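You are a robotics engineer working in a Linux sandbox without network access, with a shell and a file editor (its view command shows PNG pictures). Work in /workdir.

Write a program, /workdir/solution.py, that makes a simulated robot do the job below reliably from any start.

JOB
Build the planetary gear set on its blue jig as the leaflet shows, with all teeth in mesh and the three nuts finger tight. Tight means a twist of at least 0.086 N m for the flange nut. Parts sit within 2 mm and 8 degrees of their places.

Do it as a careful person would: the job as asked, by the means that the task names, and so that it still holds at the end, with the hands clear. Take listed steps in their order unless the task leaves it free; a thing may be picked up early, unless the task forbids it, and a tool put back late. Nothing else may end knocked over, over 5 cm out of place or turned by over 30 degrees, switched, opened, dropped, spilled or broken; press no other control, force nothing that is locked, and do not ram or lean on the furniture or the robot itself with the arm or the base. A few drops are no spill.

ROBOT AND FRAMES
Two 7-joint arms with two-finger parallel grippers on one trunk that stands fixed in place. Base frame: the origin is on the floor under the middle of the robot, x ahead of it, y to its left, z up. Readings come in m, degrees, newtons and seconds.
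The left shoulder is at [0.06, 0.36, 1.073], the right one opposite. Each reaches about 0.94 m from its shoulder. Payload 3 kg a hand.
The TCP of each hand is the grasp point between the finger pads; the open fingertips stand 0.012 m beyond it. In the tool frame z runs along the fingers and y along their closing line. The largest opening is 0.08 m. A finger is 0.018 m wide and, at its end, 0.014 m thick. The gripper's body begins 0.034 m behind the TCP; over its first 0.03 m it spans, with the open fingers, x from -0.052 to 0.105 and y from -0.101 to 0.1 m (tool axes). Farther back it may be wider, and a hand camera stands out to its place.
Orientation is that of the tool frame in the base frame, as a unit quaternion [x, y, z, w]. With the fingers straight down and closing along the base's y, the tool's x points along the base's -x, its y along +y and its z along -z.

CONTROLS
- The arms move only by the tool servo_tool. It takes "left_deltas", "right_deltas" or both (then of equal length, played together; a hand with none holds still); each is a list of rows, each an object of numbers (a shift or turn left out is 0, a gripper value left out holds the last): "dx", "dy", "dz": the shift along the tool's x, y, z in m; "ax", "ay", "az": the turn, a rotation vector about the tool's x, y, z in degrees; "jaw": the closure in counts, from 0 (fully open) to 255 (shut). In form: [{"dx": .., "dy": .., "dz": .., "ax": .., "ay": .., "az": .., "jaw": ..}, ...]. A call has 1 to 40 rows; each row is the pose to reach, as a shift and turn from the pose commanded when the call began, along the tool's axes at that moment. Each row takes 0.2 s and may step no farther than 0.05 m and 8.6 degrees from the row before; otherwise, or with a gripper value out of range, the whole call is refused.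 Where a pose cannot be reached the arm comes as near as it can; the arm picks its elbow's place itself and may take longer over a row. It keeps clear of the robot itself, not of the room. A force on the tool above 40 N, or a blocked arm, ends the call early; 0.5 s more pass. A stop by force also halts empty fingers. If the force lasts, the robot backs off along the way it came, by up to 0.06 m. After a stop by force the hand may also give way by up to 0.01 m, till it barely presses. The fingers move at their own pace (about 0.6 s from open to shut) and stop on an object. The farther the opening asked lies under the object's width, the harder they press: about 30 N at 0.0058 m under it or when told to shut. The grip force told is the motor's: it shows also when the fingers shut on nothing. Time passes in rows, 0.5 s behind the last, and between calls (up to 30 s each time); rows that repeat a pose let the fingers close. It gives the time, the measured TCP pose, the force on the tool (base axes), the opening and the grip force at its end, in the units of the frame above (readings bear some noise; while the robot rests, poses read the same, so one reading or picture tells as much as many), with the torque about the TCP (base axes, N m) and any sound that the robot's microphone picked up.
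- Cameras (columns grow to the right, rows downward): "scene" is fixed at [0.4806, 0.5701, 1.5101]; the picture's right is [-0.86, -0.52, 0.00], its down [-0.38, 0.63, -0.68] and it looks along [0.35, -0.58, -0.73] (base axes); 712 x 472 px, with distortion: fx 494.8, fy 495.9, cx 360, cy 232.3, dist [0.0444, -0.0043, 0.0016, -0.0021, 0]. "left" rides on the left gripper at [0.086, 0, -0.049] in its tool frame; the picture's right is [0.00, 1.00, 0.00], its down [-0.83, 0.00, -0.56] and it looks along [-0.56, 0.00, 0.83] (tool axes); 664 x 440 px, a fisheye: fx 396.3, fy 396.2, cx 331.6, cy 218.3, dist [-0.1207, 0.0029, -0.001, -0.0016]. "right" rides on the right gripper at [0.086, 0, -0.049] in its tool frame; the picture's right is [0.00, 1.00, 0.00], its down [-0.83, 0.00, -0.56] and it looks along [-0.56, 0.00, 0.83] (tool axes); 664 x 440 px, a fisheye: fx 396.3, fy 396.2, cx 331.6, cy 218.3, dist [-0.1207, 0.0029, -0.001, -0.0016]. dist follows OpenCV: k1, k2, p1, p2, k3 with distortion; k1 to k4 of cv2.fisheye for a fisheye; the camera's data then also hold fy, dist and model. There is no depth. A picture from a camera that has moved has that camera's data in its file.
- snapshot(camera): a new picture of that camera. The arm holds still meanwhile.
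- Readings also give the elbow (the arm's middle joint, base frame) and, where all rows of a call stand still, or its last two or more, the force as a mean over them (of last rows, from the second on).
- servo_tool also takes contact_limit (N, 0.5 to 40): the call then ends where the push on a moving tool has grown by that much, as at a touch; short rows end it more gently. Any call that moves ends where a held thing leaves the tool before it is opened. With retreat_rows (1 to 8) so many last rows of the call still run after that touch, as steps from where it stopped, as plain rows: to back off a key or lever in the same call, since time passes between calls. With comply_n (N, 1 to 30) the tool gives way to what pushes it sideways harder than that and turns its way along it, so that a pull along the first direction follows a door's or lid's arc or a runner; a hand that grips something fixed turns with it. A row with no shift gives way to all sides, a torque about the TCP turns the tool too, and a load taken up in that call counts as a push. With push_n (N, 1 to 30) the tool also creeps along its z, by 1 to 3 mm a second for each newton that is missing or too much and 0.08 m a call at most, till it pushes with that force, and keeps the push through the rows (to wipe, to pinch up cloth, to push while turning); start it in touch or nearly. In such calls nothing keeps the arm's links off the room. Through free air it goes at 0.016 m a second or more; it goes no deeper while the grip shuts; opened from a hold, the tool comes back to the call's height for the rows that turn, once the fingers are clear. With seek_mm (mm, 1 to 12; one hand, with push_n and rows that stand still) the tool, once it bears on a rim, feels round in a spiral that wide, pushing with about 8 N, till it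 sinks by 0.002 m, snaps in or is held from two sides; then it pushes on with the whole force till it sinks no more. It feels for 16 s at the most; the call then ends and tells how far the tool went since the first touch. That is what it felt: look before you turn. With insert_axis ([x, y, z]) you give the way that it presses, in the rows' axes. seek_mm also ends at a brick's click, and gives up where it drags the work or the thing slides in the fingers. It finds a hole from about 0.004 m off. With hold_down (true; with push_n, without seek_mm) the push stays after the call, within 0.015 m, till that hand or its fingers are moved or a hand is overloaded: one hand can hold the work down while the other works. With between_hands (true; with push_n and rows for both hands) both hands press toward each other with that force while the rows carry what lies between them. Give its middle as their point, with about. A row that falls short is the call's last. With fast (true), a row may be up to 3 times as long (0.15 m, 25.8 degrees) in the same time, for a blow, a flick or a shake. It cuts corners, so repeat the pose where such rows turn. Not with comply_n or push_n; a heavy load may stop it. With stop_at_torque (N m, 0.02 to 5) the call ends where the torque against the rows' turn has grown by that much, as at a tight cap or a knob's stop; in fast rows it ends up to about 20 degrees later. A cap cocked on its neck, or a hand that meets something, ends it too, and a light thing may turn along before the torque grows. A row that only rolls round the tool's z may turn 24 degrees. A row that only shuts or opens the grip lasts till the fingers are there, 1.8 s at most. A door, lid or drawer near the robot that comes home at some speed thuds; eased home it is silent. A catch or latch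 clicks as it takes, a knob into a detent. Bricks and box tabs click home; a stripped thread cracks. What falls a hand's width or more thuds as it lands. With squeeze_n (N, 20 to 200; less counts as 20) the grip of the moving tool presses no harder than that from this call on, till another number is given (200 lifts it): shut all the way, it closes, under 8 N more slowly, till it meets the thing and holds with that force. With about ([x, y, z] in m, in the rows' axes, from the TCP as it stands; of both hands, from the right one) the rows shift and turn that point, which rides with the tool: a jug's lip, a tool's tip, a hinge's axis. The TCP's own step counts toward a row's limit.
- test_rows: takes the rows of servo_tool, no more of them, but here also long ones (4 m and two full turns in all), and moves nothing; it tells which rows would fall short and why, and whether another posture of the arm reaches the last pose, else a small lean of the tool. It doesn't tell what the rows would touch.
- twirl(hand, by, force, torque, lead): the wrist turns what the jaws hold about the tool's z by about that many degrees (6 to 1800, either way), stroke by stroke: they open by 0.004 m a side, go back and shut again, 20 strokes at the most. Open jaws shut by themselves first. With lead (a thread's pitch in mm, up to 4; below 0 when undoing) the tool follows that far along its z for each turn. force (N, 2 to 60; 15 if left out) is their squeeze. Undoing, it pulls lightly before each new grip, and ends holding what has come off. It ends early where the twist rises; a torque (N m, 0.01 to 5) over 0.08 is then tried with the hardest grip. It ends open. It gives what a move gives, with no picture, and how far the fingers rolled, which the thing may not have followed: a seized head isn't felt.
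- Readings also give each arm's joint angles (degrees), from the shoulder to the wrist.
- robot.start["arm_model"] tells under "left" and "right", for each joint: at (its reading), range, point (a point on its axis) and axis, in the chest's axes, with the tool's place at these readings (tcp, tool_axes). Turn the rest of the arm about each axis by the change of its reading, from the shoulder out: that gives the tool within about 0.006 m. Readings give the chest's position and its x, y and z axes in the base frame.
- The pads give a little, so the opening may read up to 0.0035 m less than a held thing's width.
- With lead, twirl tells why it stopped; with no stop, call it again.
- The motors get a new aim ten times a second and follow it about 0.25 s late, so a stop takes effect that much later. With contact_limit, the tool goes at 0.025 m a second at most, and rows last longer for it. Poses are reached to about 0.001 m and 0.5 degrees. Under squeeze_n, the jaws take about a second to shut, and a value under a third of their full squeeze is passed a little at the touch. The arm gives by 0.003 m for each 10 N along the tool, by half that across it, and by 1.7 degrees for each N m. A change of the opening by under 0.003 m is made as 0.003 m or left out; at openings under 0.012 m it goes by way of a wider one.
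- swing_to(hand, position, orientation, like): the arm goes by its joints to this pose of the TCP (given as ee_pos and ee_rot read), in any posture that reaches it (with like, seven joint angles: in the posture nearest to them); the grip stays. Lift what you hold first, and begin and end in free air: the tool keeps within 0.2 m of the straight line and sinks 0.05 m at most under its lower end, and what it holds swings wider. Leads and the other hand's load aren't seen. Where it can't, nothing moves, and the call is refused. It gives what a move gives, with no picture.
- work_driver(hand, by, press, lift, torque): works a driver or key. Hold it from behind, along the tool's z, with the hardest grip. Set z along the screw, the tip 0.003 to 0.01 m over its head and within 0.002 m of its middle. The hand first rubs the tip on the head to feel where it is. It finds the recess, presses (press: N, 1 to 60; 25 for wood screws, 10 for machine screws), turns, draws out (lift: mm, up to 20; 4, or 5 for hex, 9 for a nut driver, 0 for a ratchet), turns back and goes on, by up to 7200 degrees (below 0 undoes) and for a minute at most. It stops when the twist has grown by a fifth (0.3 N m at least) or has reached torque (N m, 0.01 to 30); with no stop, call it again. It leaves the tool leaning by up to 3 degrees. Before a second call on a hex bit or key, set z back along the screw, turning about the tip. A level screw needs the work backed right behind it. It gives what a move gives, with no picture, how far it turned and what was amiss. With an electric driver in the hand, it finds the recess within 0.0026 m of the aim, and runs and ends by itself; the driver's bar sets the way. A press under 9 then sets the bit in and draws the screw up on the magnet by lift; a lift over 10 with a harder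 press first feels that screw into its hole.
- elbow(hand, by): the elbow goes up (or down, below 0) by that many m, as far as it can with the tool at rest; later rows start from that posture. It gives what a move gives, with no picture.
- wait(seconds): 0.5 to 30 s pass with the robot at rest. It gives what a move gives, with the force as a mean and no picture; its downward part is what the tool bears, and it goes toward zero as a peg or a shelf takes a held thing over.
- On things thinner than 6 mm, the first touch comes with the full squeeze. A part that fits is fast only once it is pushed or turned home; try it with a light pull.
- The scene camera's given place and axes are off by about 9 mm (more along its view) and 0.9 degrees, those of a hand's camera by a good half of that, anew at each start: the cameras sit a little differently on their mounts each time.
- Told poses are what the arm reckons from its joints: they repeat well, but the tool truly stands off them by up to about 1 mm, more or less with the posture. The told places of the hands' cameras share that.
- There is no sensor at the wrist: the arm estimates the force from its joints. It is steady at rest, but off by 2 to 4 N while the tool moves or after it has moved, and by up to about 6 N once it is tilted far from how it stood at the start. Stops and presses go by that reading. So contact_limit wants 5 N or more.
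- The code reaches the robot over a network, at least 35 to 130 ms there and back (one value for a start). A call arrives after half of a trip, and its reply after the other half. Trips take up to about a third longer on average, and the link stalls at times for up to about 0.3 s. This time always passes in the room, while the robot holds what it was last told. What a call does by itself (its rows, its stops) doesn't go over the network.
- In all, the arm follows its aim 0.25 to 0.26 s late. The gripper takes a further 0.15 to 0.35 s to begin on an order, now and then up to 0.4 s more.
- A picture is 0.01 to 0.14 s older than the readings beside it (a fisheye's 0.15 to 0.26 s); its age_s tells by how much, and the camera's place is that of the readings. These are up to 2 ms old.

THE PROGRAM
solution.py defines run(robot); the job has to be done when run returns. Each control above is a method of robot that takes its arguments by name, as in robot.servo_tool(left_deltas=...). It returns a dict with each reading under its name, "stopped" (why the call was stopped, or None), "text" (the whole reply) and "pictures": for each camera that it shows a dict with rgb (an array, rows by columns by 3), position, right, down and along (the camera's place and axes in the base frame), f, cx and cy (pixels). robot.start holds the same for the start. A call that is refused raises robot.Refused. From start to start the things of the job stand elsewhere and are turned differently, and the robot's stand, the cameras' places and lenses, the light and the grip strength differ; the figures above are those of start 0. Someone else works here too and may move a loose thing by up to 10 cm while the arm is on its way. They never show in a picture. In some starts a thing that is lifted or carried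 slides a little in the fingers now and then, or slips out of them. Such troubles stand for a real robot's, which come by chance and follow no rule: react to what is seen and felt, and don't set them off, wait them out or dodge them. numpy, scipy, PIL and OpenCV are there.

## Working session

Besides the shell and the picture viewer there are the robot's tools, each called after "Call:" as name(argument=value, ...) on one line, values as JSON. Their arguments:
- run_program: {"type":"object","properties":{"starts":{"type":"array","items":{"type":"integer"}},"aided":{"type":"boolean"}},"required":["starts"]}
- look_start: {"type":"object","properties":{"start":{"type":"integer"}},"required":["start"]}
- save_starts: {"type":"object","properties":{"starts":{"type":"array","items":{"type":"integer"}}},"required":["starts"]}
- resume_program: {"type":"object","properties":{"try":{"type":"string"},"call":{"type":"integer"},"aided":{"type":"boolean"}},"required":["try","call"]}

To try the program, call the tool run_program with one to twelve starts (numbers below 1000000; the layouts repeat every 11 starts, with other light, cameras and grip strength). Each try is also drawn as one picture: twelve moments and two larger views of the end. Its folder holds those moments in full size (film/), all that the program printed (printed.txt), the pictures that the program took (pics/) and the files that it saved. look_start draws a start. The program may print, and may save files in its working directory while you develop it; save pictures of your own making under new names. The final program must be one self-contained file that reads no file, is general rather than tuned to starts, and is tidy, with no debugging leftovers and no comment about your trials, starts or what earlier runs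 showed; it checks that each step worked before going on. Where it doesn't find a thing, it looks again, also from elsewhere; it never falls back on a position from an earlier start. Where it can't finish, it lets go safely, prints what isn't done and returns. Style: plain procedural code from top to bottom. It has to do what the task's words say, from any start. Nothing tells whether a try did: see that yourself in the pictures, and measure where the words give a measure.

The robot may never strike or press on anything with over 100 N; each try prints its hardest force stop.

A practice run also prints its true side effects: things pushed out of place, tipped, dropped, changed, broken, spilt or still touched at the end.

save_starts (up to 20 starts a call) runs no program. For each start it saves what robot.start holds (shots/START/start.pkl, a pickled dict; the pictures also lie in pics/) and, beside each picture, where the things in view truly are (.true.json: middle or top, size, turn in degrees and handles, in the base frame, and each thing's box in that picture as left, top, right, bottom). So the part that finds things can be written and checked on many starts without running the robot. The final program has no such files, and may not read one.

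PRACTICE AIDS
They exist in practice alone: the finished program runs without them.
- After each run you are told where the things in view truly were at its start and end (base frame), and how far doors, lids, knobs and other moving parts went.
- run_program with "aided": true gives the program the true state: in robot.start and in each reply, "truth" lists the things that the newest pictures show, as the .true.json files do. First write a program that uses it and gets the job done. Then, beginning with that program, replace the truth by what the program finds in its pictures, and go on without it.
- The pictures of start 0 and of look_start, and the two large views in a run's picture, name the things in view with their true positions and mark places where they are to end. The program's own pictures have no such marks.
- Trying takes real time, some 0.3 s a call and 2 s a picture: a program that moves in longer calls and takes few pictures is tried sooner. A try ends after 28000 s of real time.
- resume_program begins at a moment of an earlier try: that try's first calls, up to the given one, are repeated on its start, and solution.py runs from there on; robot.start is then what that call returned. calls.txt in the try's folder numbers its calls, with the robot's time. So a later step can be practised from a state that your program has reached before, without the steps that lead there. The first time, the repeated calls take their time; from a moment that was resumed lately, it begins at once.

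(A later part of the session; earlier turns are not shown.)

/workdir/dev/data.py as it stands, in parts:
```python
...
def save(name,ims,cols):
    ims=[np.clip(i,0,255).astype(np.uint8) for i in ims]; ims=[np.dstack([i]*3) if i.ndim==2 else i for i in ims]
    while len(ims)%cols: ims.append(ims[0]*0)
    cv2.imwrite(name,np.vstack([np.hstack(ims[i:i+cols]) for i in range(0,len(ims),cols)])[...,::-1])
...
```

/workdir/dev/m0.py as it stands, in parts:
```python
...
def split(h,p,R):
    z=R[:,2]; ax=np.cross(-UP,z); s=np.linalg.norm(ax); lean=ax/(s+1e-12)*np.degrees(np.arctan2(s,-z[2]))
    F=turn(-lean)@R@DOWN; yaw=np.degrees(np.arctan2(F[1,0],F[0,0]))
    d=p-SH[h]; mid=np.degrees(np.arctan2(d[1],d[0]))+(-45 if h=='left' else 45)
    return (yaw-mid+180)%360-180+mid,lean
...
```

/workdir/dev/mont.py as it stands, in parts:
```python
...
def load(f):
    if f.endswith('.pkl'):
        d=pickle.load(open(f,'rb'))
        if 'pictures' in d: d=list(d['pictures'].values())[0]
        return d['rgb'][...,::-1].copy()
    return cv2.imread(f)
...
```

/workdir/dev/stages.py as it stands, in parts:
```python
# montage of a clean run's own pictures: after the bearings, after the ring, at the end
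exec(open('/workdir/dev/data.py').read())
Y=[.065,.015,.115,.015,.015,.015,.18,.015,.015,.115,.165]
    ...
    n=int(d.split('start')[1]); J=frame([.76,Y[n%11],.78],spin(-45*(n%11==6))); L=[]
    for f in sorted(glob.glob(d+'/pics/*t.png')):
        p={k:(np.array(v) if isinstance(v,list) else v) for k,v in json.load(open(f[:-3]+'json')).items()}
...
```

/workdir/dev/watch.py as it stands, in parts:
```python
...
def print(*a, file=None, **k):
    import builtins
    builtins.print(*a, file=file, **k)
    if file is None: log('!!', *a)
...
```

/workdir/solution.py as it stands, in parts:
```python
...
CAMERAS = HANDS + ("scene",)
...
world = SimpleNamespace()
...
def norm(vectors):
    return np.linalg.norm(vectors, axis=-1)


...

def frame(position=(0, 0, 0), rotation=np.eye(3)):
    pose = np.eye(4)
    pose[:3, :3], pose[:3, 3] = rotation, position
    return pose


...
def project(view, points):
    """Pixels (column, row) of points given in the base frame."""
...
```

Call:
run_program(starts=[110,111,112,113,114,115,116,117,118,119,120])

```text
start 110: the program ran to its end; ended at 1067 s after 688 calls; force stops 0; side effects: none; picture: runs/049_start110/film.png
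truly, at the start (base frame, m): bronze thrust washer middle [0.825, -0.164, 0.759], turned -89.0 degrees; needle bearing middle [0.655, 0.025, 0.749], turned 90.0 degrees; planet gear middle [0.792, -0.042, 0.757], turned -41.0 degrees; needle bearing middle [0.722, -0.026, 0.757], turned 132.0 degrees; planet gear middle [0.593, 0.063, 0.749], turned 160.0 degrees; needle bearing middle [0.772, -0.183, 0.757], turned -25.0 degrees; planet gear middle [0.848, -0.296, 0.749], turned 58.0 degrees; sun gear middle [0.762, -0.277, 0.769], turned 130.0 degrees; ring gear middle [0.638, 0.256, 0.757], turned 12.0 degrees; three-armed plate middle [0.823, 0.174, 0.758], turned -149.0 degrees; flange nut middle [0.605, -0.049, 0.763], turned -89.0 degrees; flange nut middle [0.606, -0.115, 0.763], turned -89.0 degrees; flange nut middle [0.607, -0.181, 0.763], turned -89.0 degrees; parts board middle [0.735, 0.26, 0.751], turned -90.0 degrees; parts board middle [0.726, -0.113, 0.751], turned -89.0 degrees
truly, at the end (base frame, m): planet gear middle [0.738, 0.027, 0.789], turned -67.0 degrees; planet gear middle [0.804, 0.065, 0.789], turned 28.0 degrees; planet gear middle [0.738, 0.103, 0.789], turned 100.0 degrees; sun gear middle [0.76, 0.065, 0.809], turned -123.0 degrees; ring gear middle [0.76, 0.065, 0.789], turned 45.0 degrees; three-armed plate middle [0.771, 0.065, 0.807], turned -90.0 degrees; flange nut middle [0.804, 0.065, 0.81], turned -177.0 degrees; flange nut middle [0.738, 0.103, 0.81], turned -95.0 degrees; flange nut middle [0.738, 0.027, 0.81], turned -95.0 degrees; parts board middle [0.735, 0.26, 0.751], turned -90.0 degrees; parts board middle [0.726, -0.113, 0.751], turned -89.0 degrees
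The gear set is built and its nuts are tight.

start 111: the program ran to its end; ended at 1107 s after 718 calls; force stops 0; side effects: none; picture: runs/049_start111/film.png
truly, at the start (base frame, m): bronze thrust washer middle [0.833, -0.247, 0.759], turned -90.0 degrees; needle bearing middle [0.853, -0.111, 0.757], turned 21.0 degrees; planet gear middle [0.698, -0.365, 0.749], turned 98.0 degrees; needle bearing middle [0.811, 0.09, 0.759], turned -78.0 degrees; planet gear middle [0.606, 0.036, 0.749], turned -130.0 degrees; needle bearing middle [0.633, -0.062, 0.749], turned -20.0 degrees; planet gear middle [0.787, -0.347, 0.749], turned 141.0 degrees; sun gear middle [0.949, -0.316, 0.769], turned -28.0 degrees; ring gear middle [0.626, 0.195, 0.757], turned 84.0 degrees; three-armed plate middle [0.768, 0.305, 0.756], turned 96.0 degrees; flange nut middle [0.615, -0.129, 0.763], turned -90.0 degrees; flange nut middle [0.615, -0.195, 0.763], turned -90.0 degrees; flange nut middle [0.615, -0.261, 0.763], turned -90.0 degrees; parts board middle [0.735, 0.222, 0.751], turned -91.0 degrees; parts board middle [0.735, -0.195, 0.751], turned -90.0 degrees
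truly, at the end (base frame, m): planet gear middle [0.738, 0.053, 0.789], turned -144.0 degrees; planet gear middle [0.804, 0.015, 0.789], turned 168.0 degrees; planet gear middle [0.738, -0.023, 0.789], turned 143.0 degrees; sun gear middle [0.76, 0.015, 0.809], turned -75.0 degrees; ring gear middle [0.76, 0.015, 0.789], turned 56.0 degrees; three-armed plate middle [0.755, 0.024, 0.807], turned 30.0 degrees; flange nut middle [0.804, 0.015, 0.81], turned -108.0 degrees; flange nut middle [0.738, -0.023, 0.81], turned -26.0 degrees; flange nut middle [0.738, 0.053, 0.81], turned -42.0 degrees; parts board middle [0.735, 0.222, 0.751], turned -91.0 degrees; parts board middle [0.735, -0.195, 0.751], turned -90.0 degrees
The gear set is built and its nuts are tight.

start 112: the program ran to its end; ended at 1331 s after 866 calls; force stops 0; side effects: none; picture: runs/049_start112/film.png
truly, at the start (base frame, m): bronze thrust washer middle [0.833, -0.147, 0.759], turned -90.0 degrees; needle bearing middle [0.593, 0.098, 0.749], turned -20.0 degrees; planet gear middle [0.734, -0.224, 0.749], turned 87.0 degrees; needle bearing middle [0.56, -0.169, 0.749], turned 134.0 degrees; planet gear middle [0.613, 0.04, 0.749], turned 81.0 degrees; needle bearing middle [0.728, -0.014, 0.757], turned 173.0 degrees; planet gear middle [0.735, -0.126, 0.757], turned -18.0 degrees; sun gear middle [0.65, 0.118, 0.774], turned -76.0 degrees; ring gear middle [0.619, 0.422, 0.755], turned 143.0 degrees; three-armed plate middle [0.801, 0.355, 0.766], turned -89.0 degrees; flange nut middle [0.615, -0.029, 0.763], turned -90.0 degrees; flange nut middle [0.615, -0.095, 0.763], turned -90.0 degrees; flange nut middle [0.615, -0.161, 0.763], turned -90.0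 degrees; parts board middle [0.735, -0.095, 0.751], turned -90.0 degrees; parts board middle [0.714, 0.354, 0.751], turned -89.0 degrees
truly, at the end (base frame, m): planet gear middle [0.738, 0.077, 0.789], turned 120.0 degrees; planet gear middle [0.804, 0.115, 0.789], turned 1.0 degrees; planet gear middle [0.738, 0.153, 0.789], turned 49.0 degrees; sun gear middle [0.76, 0.115, 0.809], turned -135.0 degrees; ring gear middle [0.76, 0.115, 0.789], turned -96.0 degrees; three-armed plate middle [0.771, 0.115, 0.807], turned -90.0 degrees; flange nut middle [0.804, 0.115, 0.81], turned -143.0 degrees; flange nut middle [0.738, 0.153, 0.81], turned -92.0 degrees; flange nut middle [0.738, 0.077, 0.81], turned -156.0 degrees; parts board middle [0.735, -0.096, 0.751], turned -90.0 degrees; parts board middle [0.714, 0.354, 0.751], turned -89.0 degrees
Setback: the planet slipped out of the fingers.
Setback: the planet slipped out of the fingers.
Setback: the plate slipped out of the fingers.
The gear set is built and its nuts are tight.

start 113: the program ran to its end; ended at 1176 s after 759 calls; force stops 0; side effects: none; picture: runs/049_start113/film.png
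truly, at the start (base frame, m): bronze thrust washer middle [0.819, -0.252, 0.759], turned -90.0 degrees; needle bearing middle [0.576, 0.013, 0.749], turned -55.0 degrees; planet gear middle [0.631, 0.073, 0.749], turned 173.0 degrees; needle bearing middle [0.644, -0.333, 0.749], turned -27.0 degrees; planet gear middle [0.6, -0.042, 0.749], turned 150.0 degrees; needle bearing middle [0.853, -0.085, 0.749], turned 151.0 degrees; planet gear middle [0.703, -0.35, 0.749], turned -114.0 degrees; sun gear middle [0.74, -0.155, 0.777], turned -130.0 degrees; ring gear middle [0.631, 0.275, 0.755], turned 41.0 degrees; three-armed plate middle [0.792, 0.269, 0.756], turned 84.0 degrees; flange nut middle [0.602, -0.132, 0.763], turned -90.0 degrees; flange nut middle [0.602, -0.198, 0.763], turned -90.0 degrees; flange nut middle [0.601, -0.264, 0.763], turned -90.0 degrees; parts board middle [0.722, -0.199, 0.751], turned -90.0 degrees; parts board middle [0.725, 0.202, 0.751], turned -90.0 degrees
truly, at the end (base frame, m): planet gear middle [0.738, 0.052, 0.789], turned 145.0 degrees; planet gear middle [0.804, 0.015, 0.789], turned 95.0 degrees; planet gear middle [0.738, -0.023, 0.789], turned -95.0 degrees; sun gear middle [0.76, 0.015, 0.809], turned -46.0 degrees; ring gear middle [0.76, 0.014, 0.789], turned 177.0 degrees; three-armed plate middle [0.754, 0.024, 0.807], turned 30.0 degrees; flange nut middle [0.804, 0.015, 0.81], turned -107.0 degrees; flange nut middle [0.738, 0.053, 0.81], turned 18.0 degrees; flange nut middle [0.738, -0.023, 0.81], turned -87.0 degrees; parts board middle [0.721, -0.201, 0.751], turned -91.0 degrees; parts board middle [0.725, 0.202, 0.751], turned -90.0 degrees
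Setback: the planet is no longer where it was.
The gear set is built and its nuts are tight.

start 114: the program ran to its end; ended at 1132 s after 704 calls; force stops 0; side effects: none; picture: runs/049_start114/film.png
truly, at the start (base frame, m): bronze thrust washer middle [0.833, -0.247, 0.759], turned -90.0 degrees; needle bearing middle [0.869, 0.074, 0.749], turned 158.0 degrees; planet gear middle [0.623, -0.021, 0.749], turned -126.0 degrees; needle bearing middle [0.628, 0.053, 0.749], turned -80.0 degrees; planet gear middle [0.679, -0.142, 0.757], turned 60.0 degrees; needle bearing middle [0.815, -0.332, 0.749], turned -77.0 degrees; planet gear middle [0.745, -0.229, 0.757], turned 44.0 degrees; sun gear middle [0.93, -0.306, 0.769], turned 22.0 degrees; ring gear middle [0.61, 0.163, 0.755], turned 83.0 degrees; three-armed plate middle [0.803, 0.288, 0.756], turned -107.0 degrees; flange nut middle [0.615, -0.129, 0.763], turned -90.0 degrees; flange nut middle [0.615, -0.195, 0.763], turned -90.0 degrees; flange nut middle [0.615, -0.261, 0.763], turned -90.0 degrees; parts board middle [0.728, 0.231, 0.751], turned -91.0 degrees; parts board middle [0.735, -0.195, 0.751], turned -90.0 degrees
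truly, at the end (base frame, m): planet gear middle [0.804, 0.015, 0.789], turned -166.0 degrees; planet gear middle [0.738, -0.023, 0.789], turned 98.0 degrees; planet gear middle [0.738, 0.052, 0.789], turned 170.0 degrees; sun gear middle [0.76, 0.015, 0.809], turned -16.0 degrees; ring gear middle [0.76, 0.015, 0.789], turned 57.0 degrees; three-armed plate middle [0.755, 0.005, 0.807], turned 150.0 degrees; flange nut middle [0.804, 0.015, 0.81], turned -115.0 degrees; flange nut middle [0.738, -0.023, 0.81], turned -33.0 degrees; flange nut middle [0.738, 0.053, 0.81], turned -46.0 degrees; parts board middle [0.728, 0.231, 0.751], turned -91.0 degrees; parts board middle [0.735, -0.195, 0.751], turned -90.0 degrees
The gear set is built and its nuts are tight.

start 115: the program ran to its end; ended at 1101 s after 680 calls; force stops 0; side effects: none; picture: runs/049_start115/film.png
truly, at the start (base frame, m): bronze thrust washer middle [0.833, -0.247, 0.759], turned -90.0 degrees; needle bearing middle [0.66, 0.018, 0.749], turned -90.0 degrees; planet gear middle [0.567, -0.173, 0.749], turned 14.0 degrees; needle bearing middle [0.603, 0.065, 0.749], turned 46.0 degrees; planet gear middle [0.763, -0.362, 0.749], turned -131.0 degrees; needle bearing middle [0.672, -0.082, 0.749], turned 68.0 degrees; planet gear middle [0.606, 0.001, 0.749], turned 51.0 degrees; sun gear middle [0.68, -0.266, 0.777], turned -120.0 degrees; ring gear middle [0.643, 0.289, 0.755], turned -110.0 degrees; three-armed plate middle [0.813, 0.28, 0.756], turned -45.0 degrees; flange nut middle [0.615, -0.129, 0.763], turned -90.0 degrees; flange nut middle [0.615, -0.195, 0.763], turned -90.0 degrees; flange nut middle [0.615, -0.261, 0.763], turned -90.0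 degrees; parts board middle [0.735, -0.195, 0.751], turned -90.0 degrees; parts board middle [0.729, 0.206, 0.751], turned -92.0 degrees
truly, at the end (base frame, m): planet gear middle [0.738, 0.053, 0.789], turned -27.0 degrees; planet gear middle [0.738, -0.023, 0.789], turned -146.0 degrees; planet gear middle [0.804, 0.015, 0.789], turned 23.0 degrees; sun gear middle [0.76, 0.015, 0.809], turned -28.0 degrees; ring gear middle [0.761, 0.015, 0.789], turned 36.0 degrees; three-armed plate middle [0.771, 0.015, 0.807], turned -90.0 degrees; flange nut middle [0.804, 0.015, 0.81], turned -125.0 degrees; flange nut middle [0.738, 0.053, 0.81], turned -48.0 degrees; flange nut middle [0.738, -0.023, 0.81], turned -94.0 degrees; parts board middle [0.735, -0.195, 0.751], turned -90.0 degrees; parts board middle [0.729, 0.206, 0.751], turned -92.0 degrees
The gear set is built and its nuts are tight.

start 116: the program ran to its end; ended at 1284 s after 801 calls; force stops 0; side effects: none; picture: runs/049_start116/film.png
truly, at the start (base frame, m): bronze thrust washer middle [0.626, -0.057, 0.759], turned -135.0 degrees; needle bearing middle [0.384, 0.037, 0.749], turned -63.0 degrees; planet gear middle [0.68, 0.091, 0.757], turned 32.0 degrees; needle bearing middle [0.788, 0.049, 0.749], turned -37.0 degrees; planet gear middle [0.472, -0.043, 0.749], turned 25.0 degrees; needle bearing middle [0.683, 0.151, 0.759], turned 135.0 degrees; planet gear middle [0.629, 0.043, 0.757], turned 107.0 degrees; sun gear middle [0.723, -0.166, 0.769], turned 42.0 degrees; ring gear middle [0.896, 0.448, 0.757], turned 112.0 degrees; three-armed plate middle [0.665, 0.289, 0.748], turned -117.0 degrees; flange nut middle [0.556, 0.181, 0.763],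 turned -135.0 degrees; flange nut middle [0.509, 0.134, 0.763], turned -135.0 degrees; flange nut middle [0.462, 0.088, 0.763], turned -135.0 degrees; parts board middle [0.594, 0.049, 0.751], turned -135.0 degrees
truly, at the end (base frame, m): planet gear middle [0.718, 0.169, 0.789], turned 172.0 degrees; planet gear middle [0.791, 0.15, 0.789], turned 76.0 degrees; planet gear middle [0.772, 0.223, 0.789], turned 123.0 degrees; sun gear middle [0.76, 0.18, 0.809], turned 119.0 degrees; ring gear middle [0.761, 0.18, 0.789], turned -8.0 degrees; three-armed plate middle [0.768, 0.172, 0.807], turned -135.0 degrees; flange nut middle [0.771, 0.223, 0.81], turned -159.0 degrees; flange nut middle [0.718, 0.169, 0.81], turned -101.0 degrees; flange nut middle [0.791, 0.149, 0.81], turned -123.0 degrees; parts board middle [0.594, 0.049, 0.751], turned -135.0 degrees
Setback: the washer is not on its seat.
The gear set is built and its nuts are tight.

start 117: the program ran to its end; ended at 1124 s after 713 calls; force stops 0; side effects: none; picture: runs/049_start117/film.png
truly, at the start (base frame, m): bronze thrust washer middle [0.833, -0.247, 0.759], turned -90.0 degrees; needle bearing middle [0.565, -0.156, 0.749], turned 5.0 degrees; planet gear middle [0.81, -0.384, 0.749], turned -59.0 degrees; needle bearing middle [0.629, -0.05, 0.749], turned -159.0 degrees; planet gear middle [0.617, 0.022, 0.749], turned 126.0 degrees; needle bearing middle [0.754, -0.196, 0.757], turned 45.0 degrees; planet gear middle [0.732, -0.3, 0.754], turned -10.0 degrees; sun gear middle [0.935, -0.283, 0.769], turned 53.0 degrees; ring gear middle [0.614, 0.261, 0.757], turned -48.0 degrees; three-armed plate middle [0.855, 0.329, 0.754], turned 3.0 degrees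; flange nut middle [0.615, -0.129, 0.763], turned -90.0 degrees; flange nut middle [0.615, -0.195, 0.763], turned -90.0 degrees; flange nut middle [0.615, -0.261, 0.763], turned -90.0 degrees; parts board middle [0.725, 0.238, 0.751], turned -88.0 degrees; parts board middle [0.735, -0.195, 0.751], turned -90.0 degrees
truly, at the end (base frame, m): planet gear middle [0.738, 0.053, 0.789], turned 26.0 degrees; planet gear middle [0.803, 0.015, 0.789], turned 97.0 degrees; planet gear middle [0.738, -0.023, 0.789], turned 48.0 degrees; sun gear middle [0.76, 0.015, 0.809], turned 14.0 degrees; ring gear middle [0.76, 0.015, 0.789], turned 44.0 degrees; three-armed plate middle [0.755, 0.025, 0.807], turned 30.0 degrees; flange nut middle [0.804, 0.015, 0.81], turned -110.0 degrees; flange nut middle [0.738, 0.053, 0.81], turned -44.0 degrees; flange nut middle [0.738, -0.023, 0.81], turned -25.0 degrees; parts board middle [0.725, 0.238, 0.751], turned -88.0 degrees; parts board middle [0.735, -0.195, 0.751], turned -90.0 degrees
The gear set is built and its nuts are tight.

start 118: the program ran to its end; ended at 1127 s after 698 calls; force stops 0; side effects: none; picture: runs/049_start118/film.png
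truly, at the start (base frame, m): bronze thrust washer middle [0.828, -0.251, 0.759], turned -89.0 degrees; needle bearing middle [0.77, -0.203, 0.757], turned 174.0 degrees; planet gear middle [0.623, 0.073, 0.749], turned -134.0 degrees; needle bearing middle [0.572, 0.01, 0.749], turned 80.0 degrees; planet gear middle [0.606, -0.045, 0.749], turned 39.0 degrees; needle bearing middle [0.725, -0.161, 0.757], turned -105.0 degrees; planet gear middle [0.923, -0.271, 0.749], turned 170.0 degrees; sun gear middle [0.718, -0.09, 0.774], turned -90.0 degrees; ring gear middle [0.638, 0.261, 0.756], turned -92.0 degrees; three-armed plate middle [0.829, 0.286, 0.756], turned 81.0 degrees; flange nut middle [0.608, -0.137, 0.763], turned -89.0 degrees; flange nut middle [0.61, -0.203, 0.763], turned -89.0 degrees; flange nut middle [0.611, -0.269, 0.763], turned -89.0 degrees; parts board middle [0.735, 0.21, 0.751], turned -90.0 degrees; parts board middle [0.73, -0.201, 0.751], turned -89.0 degrees; leaflet middle [0.996, 0.015, 0.873], turned -90.0 degrees
truly, at the end (base frame, m): planet gear middle [0.738, 0.053, 0.789], turned -170.0 degrees; planet gear middle [0.804, 0.015, 0.789], turned -25.0 degrees; planet gear middle [0.738, -0.023, 0.789], turned -168.0 degrees; sun gear middle [0.76, 0.015, 0.809], turned -105.0 degrees; ring gear middle [0.761, 0.015, 0.789], turned 29.0 degrees; three-armed plate middle [0.754, 0.024, 0.807], turned 30.0 degrees; flange nut middle [0.804, 0.015, 0.81], turned -55.0 degrees; flange nut middle [0.738, 0.053, 0.81], turned -49.0 degrees; flange nut middle [0.738, -0.023, 0.81], turned -34.0 degrees; parts board middle [0.735, 0.21, 0.751], turned -90.0 degrees; parts board middle [0.73, -0.201, 0.751], turned -89.0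 degrees; leaflet middle [0.996, 0.015, 0.873], turned -90.0 degrees
The gear set is built and its nuts are tight.

start 119: the program ran to its end; ended at 1157 s after 698 calls; force stops 0; side effects: none; picture: runs/049_start119/film.png
truly, at the start (base frame, m): bronze thrust washer middle [0.817, -0.139, 0.759], turned -88.0 degrees; needle bearing middle [0.871, 0.175, 0.749], turned 65.0 degrees; planet gear middle [0.861, -0.232, 0.749], turned -161.0 degrees; needle bearing middle [0.781, 0.206, 0.749], turned 180.0 degrees; planet gear middle [0.648, -0.119, 0.757], turned 87.0 degrees; needle bearing middle [0.866, 0.136, 0.749], turned -91.0 degrees; planet gear middle [0.683, -0.245, 0.749], turned 27.0 degrees; sun gear middle [0.761, -0.057, 0.777], turned 86.0 degrees; ring gear middle [0.622, 0.337, 0.757], turned -46.0 degrees; three-armed plate middle [0.626, 0.107, 0.752], turned 23.0 degrees; flange nut middle [0.594, -0.03, 0.763], turned -88.0 degrees; flange nut middle [0.597, -0.096, 0.763], turned -88.0 degrees; flange nut middle [0.6, -0.162, 0.763], turned -88.0 degrees; parts board middle [0.717, -0.091, 0.751], turned -88.0 degrees; parts board middle [0.734, 0.334, 0.751], turned -95.0 degrees
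truly, at the end (base frame, m): planet gear middle [0.738, 0.077, 0.789], turned -121.0 degrees; planet gear middle [0.804, 0.115, 0.789], turned 70.0 degrees; planet gear middle [0.738, 0.152, 0.789], turned 47.0 degrees; sun gear middle [0.76, 0.115, 0.809], turned 167.0 degrees; ring gear middle [0.76, 0.115, 0.789], turned -24.0 degrees; three-armed plate middle [0.755, 0.124, 0.807], turned 30.0 degrees; flange nut middle [0.804, 0.115, 0.81], turned -144.0 degrees; flange nut middle [0.738, 0.153, 0.81], turned -94.0 degrees; flange nut middle [0.738, 0.077, 0.81], turned -122.0 degrees; parts board middle [0.717, -0.091, 0.751], turned -88.0 degrees; parts board middle [0.734, 0.335, 0.751], turned -95.0 degrees
The gear set is built and its nuts are tight.

start 120: the program ran to its end; ended at 1102 s after 710 calls; force stops 0; side effects: none; picture: runs/049_start120/film.png
truly, at the start (base frame, m): bronze thrust washer middle [0.81, -0.065, 0.759], turned -88.0 degrees; needle bearing middle [0.728, -0.006, 0.757], turned -166.0 degrees; planet gear middle [0.627, 0.137, 0.749], turned 91.0 degrees; needle bearing middle [0.589, 0.234, 0.749], turned 69.0 degrees; planet gear middle [0.657, 0.226, 0.749], turned 81.0 degrees; needle bearing middle [0.674, -0.049, 0.757], turned 90.0 degrees; planet gear middle [0.729, -0.108, 0.757], turned 87.0 degrees; sun gear middle [0.698, -0.218, 0.769], turned 68.0 degrees; ring gear middle [0.665, 0.454, 0.756], turned -102.0 degrees; three-armed plate middle [0.822, 0.4, 0.756], turned -18.0 degrees; flange nut middle [0.588, 0.045, 0.763], turned -88.0 degrees; flange nut middle [0.59, -0.021, 0.763], turned -88.0 degrees; flange nut middle [0.593, -0.087, 0.763], turned -88.0 degrees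; parts board middle [0.722, 0.356, 0.751], turned -95.0 degrees; parts board middle [0.71, -0.017, 0.751], turned -88.0 degrees
truly, at the end (base frame, m): planet gear middle [0.804, 0.165, 0.789], turned -171.0 degrees; planet gear middle [0.738, 0.202, 0.789], turned 21.0 degrees; planet gear middle [0.738, 0.127, 0.789], turned -146.0 degrees; sun gear middle [0.76, 0.165, 0.809], turned -178.0 degrees; ring gear middle [0.76, 0.165, 0.789], turned 29.0 degrees; three-armed plate middle [0.771, 0.165, 0.807], turned -90.0 degrees; flange nut middle [0.804, 0.165, 0.81], turned -160.0 degrees; flange nut middle [0.738, 0.127, 0.81], turned -121.0 degrees; flange nut middle [0.738, 0.203, 0.81], turned -93.0 degrees; parts board middle [0.722, 0.356, 0.751], turned -95.0 degrees; parts board middle [0.71, -0.017, 0.751], turned -88.0 degrees
The gear set is built and its nuts are tight.
```

View /workdir/tmp/a.png

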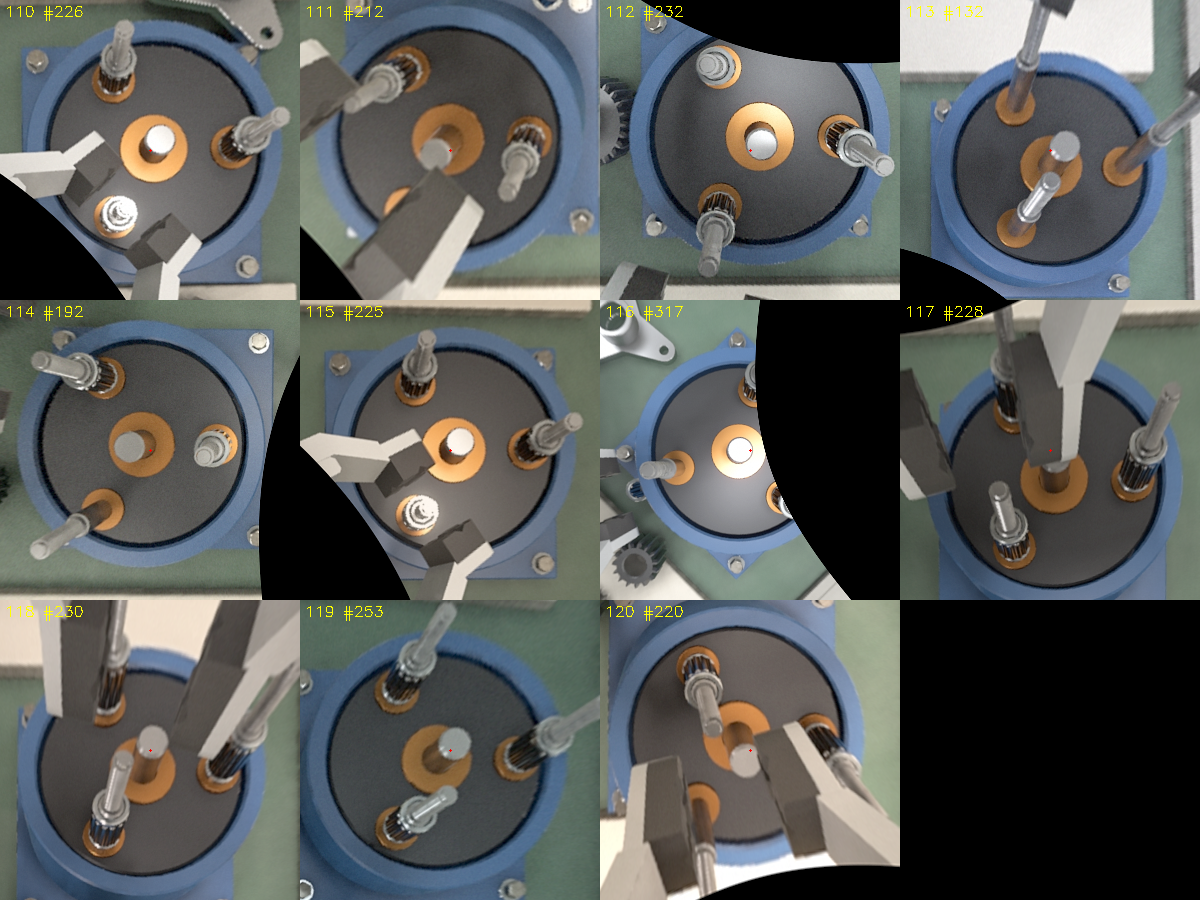

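View /workdir/tmp/b.png

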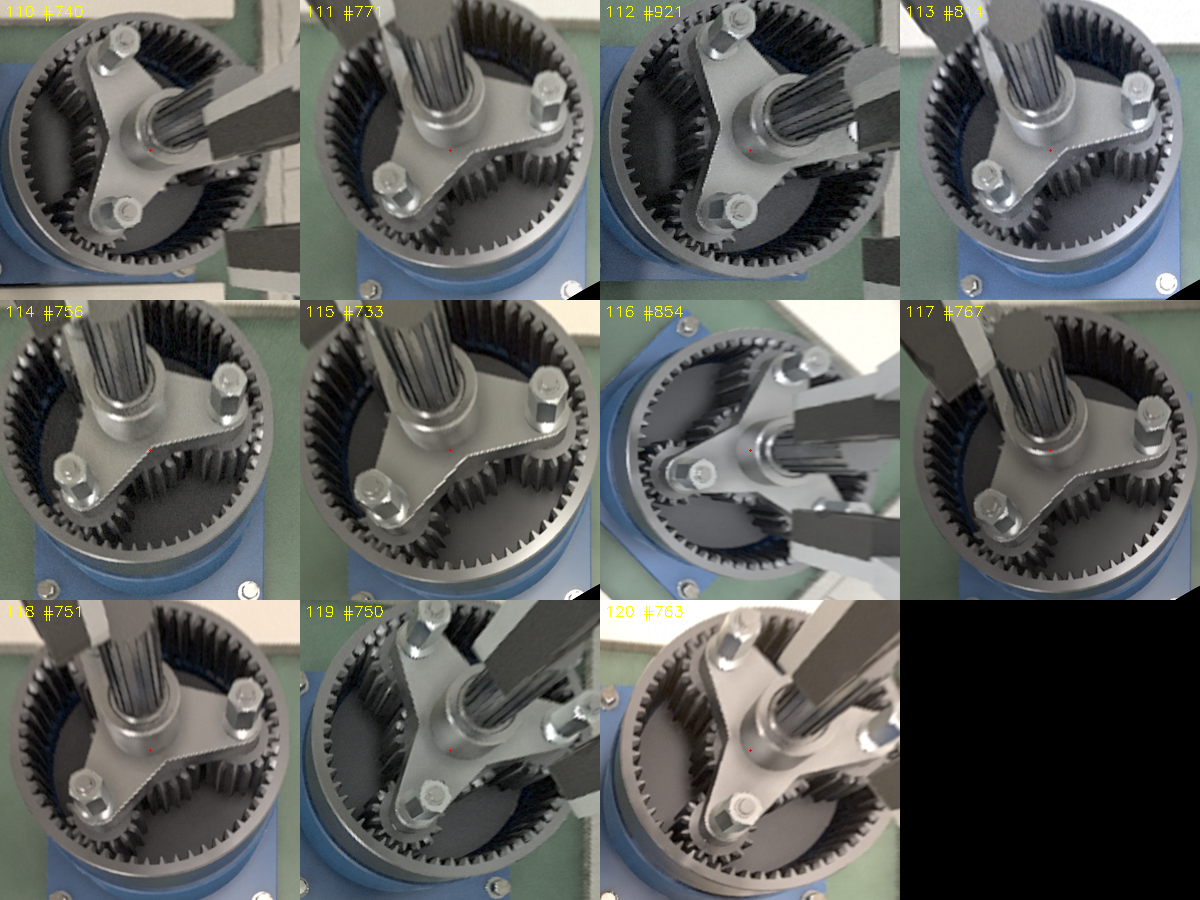

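```bash
cd /workdir; cat > tmp/mid.py <<'E'
exec(open('/workdir/dev/data.py').read())
Y=[.065,.015,.115,.015,.015,.015,.18,.015,.015,.115,.165]
world.mount={n:np.eye(4) for n in CAMERAS}; ims=[]
for d in sys.argv[1:]:
    n=int(d.split('start')[1]); J=np.array([.76,Y[n%11],.78]); L=[]
    for f in sorted(glob.glob(d+'/pics/*t.png')):
        p={k:(np.array(v) if isinstance(v,list) else v) for k,v in json.load(open(f[:-3]+'json')).items()}
        v=SimpleNamespace(name='left',lens=p,told=frame(p['position'],np.c_[p['right'],p['down'],p['along']]))
        if abs(p['position'][2]-.939)<.004 and norm(project(v,J)-[332,218])<25: L.append(f)
    im=cv2.imread(L[-1])[95:345,205:455,::-1]; im=(255*(cv2.resize(im,(380,380),interpolation=cv2.INTER_CUBIC)/255.)**.75).astype(np.uint8)
    cv2.putText(im,'%d #%s'%(n,os.path.basename(L[-1])[:3]),(4,16),0,.5,(255,255,0),1); ims.append(im)
save('tmp/c.png',ims,4)
E
python3 tmp/mid.py runs/049*; cmp solution.py runs/049_start110/solution.py && echo same; grep -nE "open\(|pickle|truth|import os|log\(|TODO|debug" solution.py; grep -n "print(" solution.py; python3 -m pyflakes solution.py 2>&1 | head; awk 'length>120' solution.py | wc -l; python3 - <<'E'
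import ast,re
s=open('/workdir/solution.py').read(); t=ast.parse(s)
names=[n.name for n in t.body if isinstance(n,ast.FunctionDef)]+[x.id for n in t.body if isinstance(n,ast.Assign) for x in n.targets if isinstance(x,ast.Name)]
print('unused',[n for n in names if len(re.findall(r'\b'+n+r'\b',s))<2])
E
grep -nE "^\s*#" solution.py | grep -v -- "-----"
```

```text
same
935:def footprint(part, table):
946:    covered = np.any([bolts] + [footprint(part, table) for part in parts], axis=0)
966:        if on_free_cell and free[footprint(part, table)].mean() > 0.4:
1745:        print(f"Setback: {setback}.")
1774:        print("Not done: " + ", ".join(steps_left()) + ".")
1776:        print("The gear set is built and its nuts are tight.")
python3.13: No module named pyflakes
0
unused []
28:# The jig; heights count from the plane that the gears rest on.
33:# On the table.
38:# The parts, and the hub of the plate: radius, height and the turn after which they look the same.
48:# The likeness from which a match counts as the part itself.
51:# All that is known of the robot and the table; run() fills it in.
1134:# How each part is gripped: its width there, the heights to pinch it at, and the steps round its axis
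1135:# between grips that are alike, with the turns that give different ones.
1523:# Heights of a part's underside on the jig, in mm: clear of all that it goes over, where it meets
1524:# its close fit, and where it comes to rest (a nut: on the start of its thread).
1528:# The likeness from which a part counts as seated.
```

View /workdir/tmp/c.png

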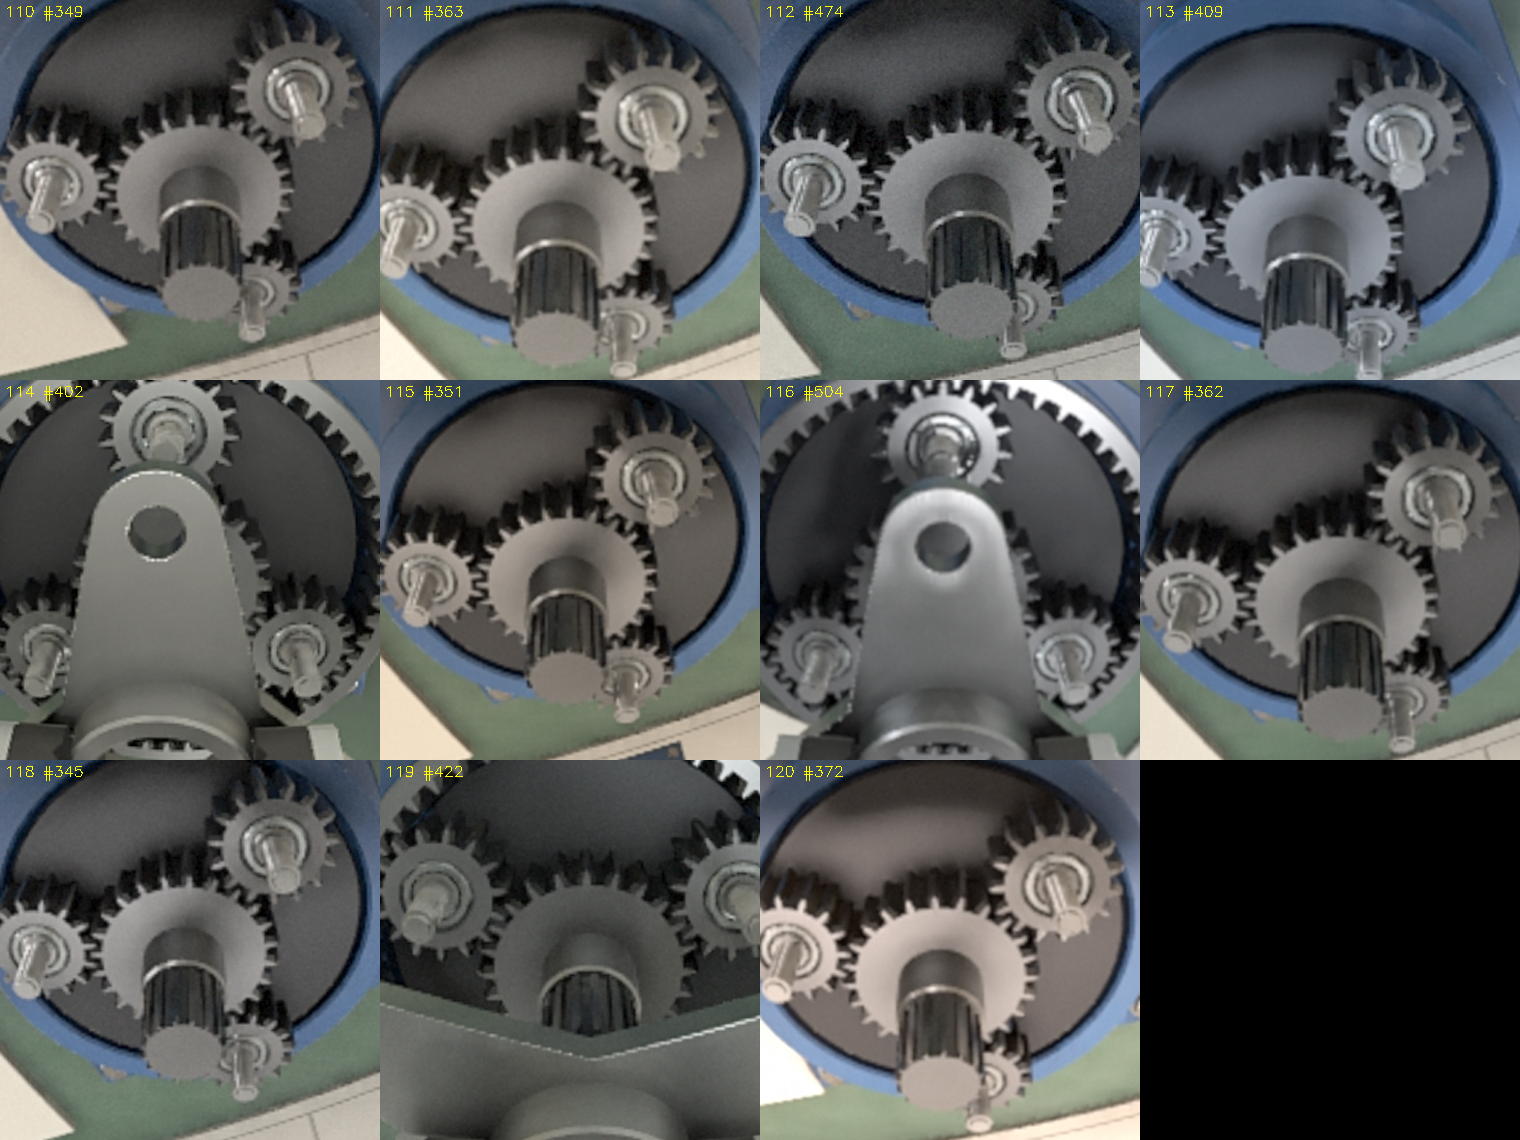

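View /workdir/runs/049_start112/film.png

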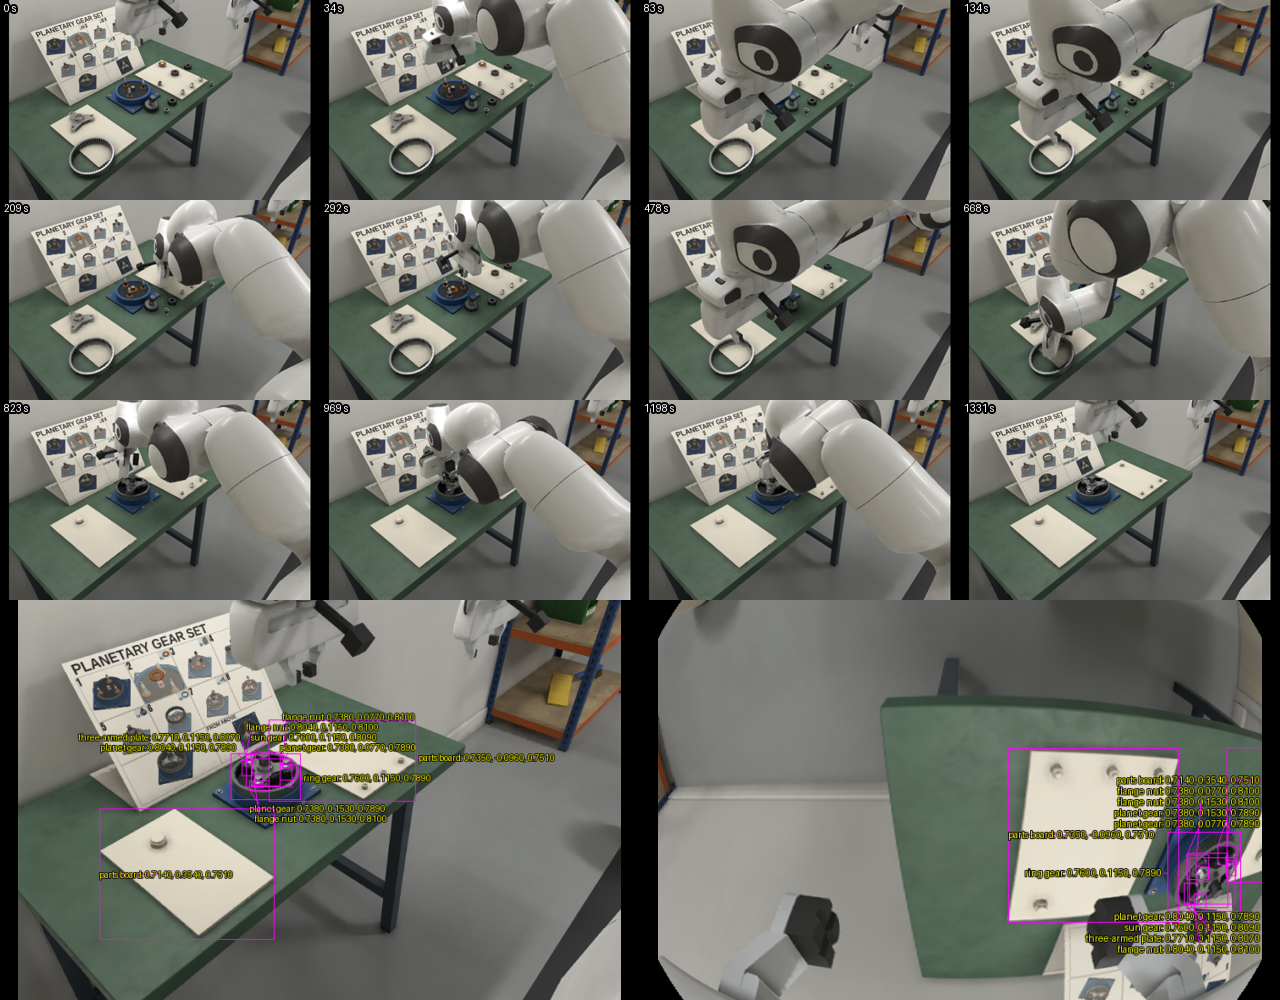

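```bash
cd /workdir; for d in runs/00[0-6]_*; do echo $d calls $(wc -l < $d/calls.txt) lines $(wc -l < $d/solution.py) truth $(grep -c truth $d/solution.py); done; head -c 700 $(ls -d runs/00* | head -1)/solution.py; cmp solution.py tmp/solution_049.py && echo final-ok
```

```text
runs/002_start0 calls 23 lines 49 truth 1
runs/003_start0 calls 115 lines 75 truth 1
runs/004_start0 calls 38 lines 37 truth 0
runs/005_start0 calls 1082 lines 81 truth 3
runs/006_start0 calls 176 lines 92 truth 14
import numpy as np, cv2, pickle, os, time
from scipy.spatial.transform import Rotation as Rot
DOWN=np.diag([-1.,1,-1])
def Rz(d): return Rot.from_euler('z',d,degrees=True).as_matrix()
def Ry(d): return Rot.from_euler('y',d,degrees=True).as_matrix()
def Rx(d): return Rot.from_euler('x',d,degrees=True).as_matrix()
S={}
def note(r):
    S['last']={**S.get('last',{}),**r}; return r
def pose(h):
    r=S['last']; return np.array(r[h+'_ee_pos']),Rot.from_quat(r[h+'_ee_rot']).as_matrix()
def move(h,p,R=None,jaw=None,step=0.04,astep=8,hold=0,**kw):
    p0,R0=pose(h)
    if R is None: R=R0
    d=R0.T@(np.array(p)-p0); a=Rot.from_matrix(R0.T@R).as_rotvec(degrees=True)
    n=int(max(1,np.ceil(np.linalg.final-ok
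```

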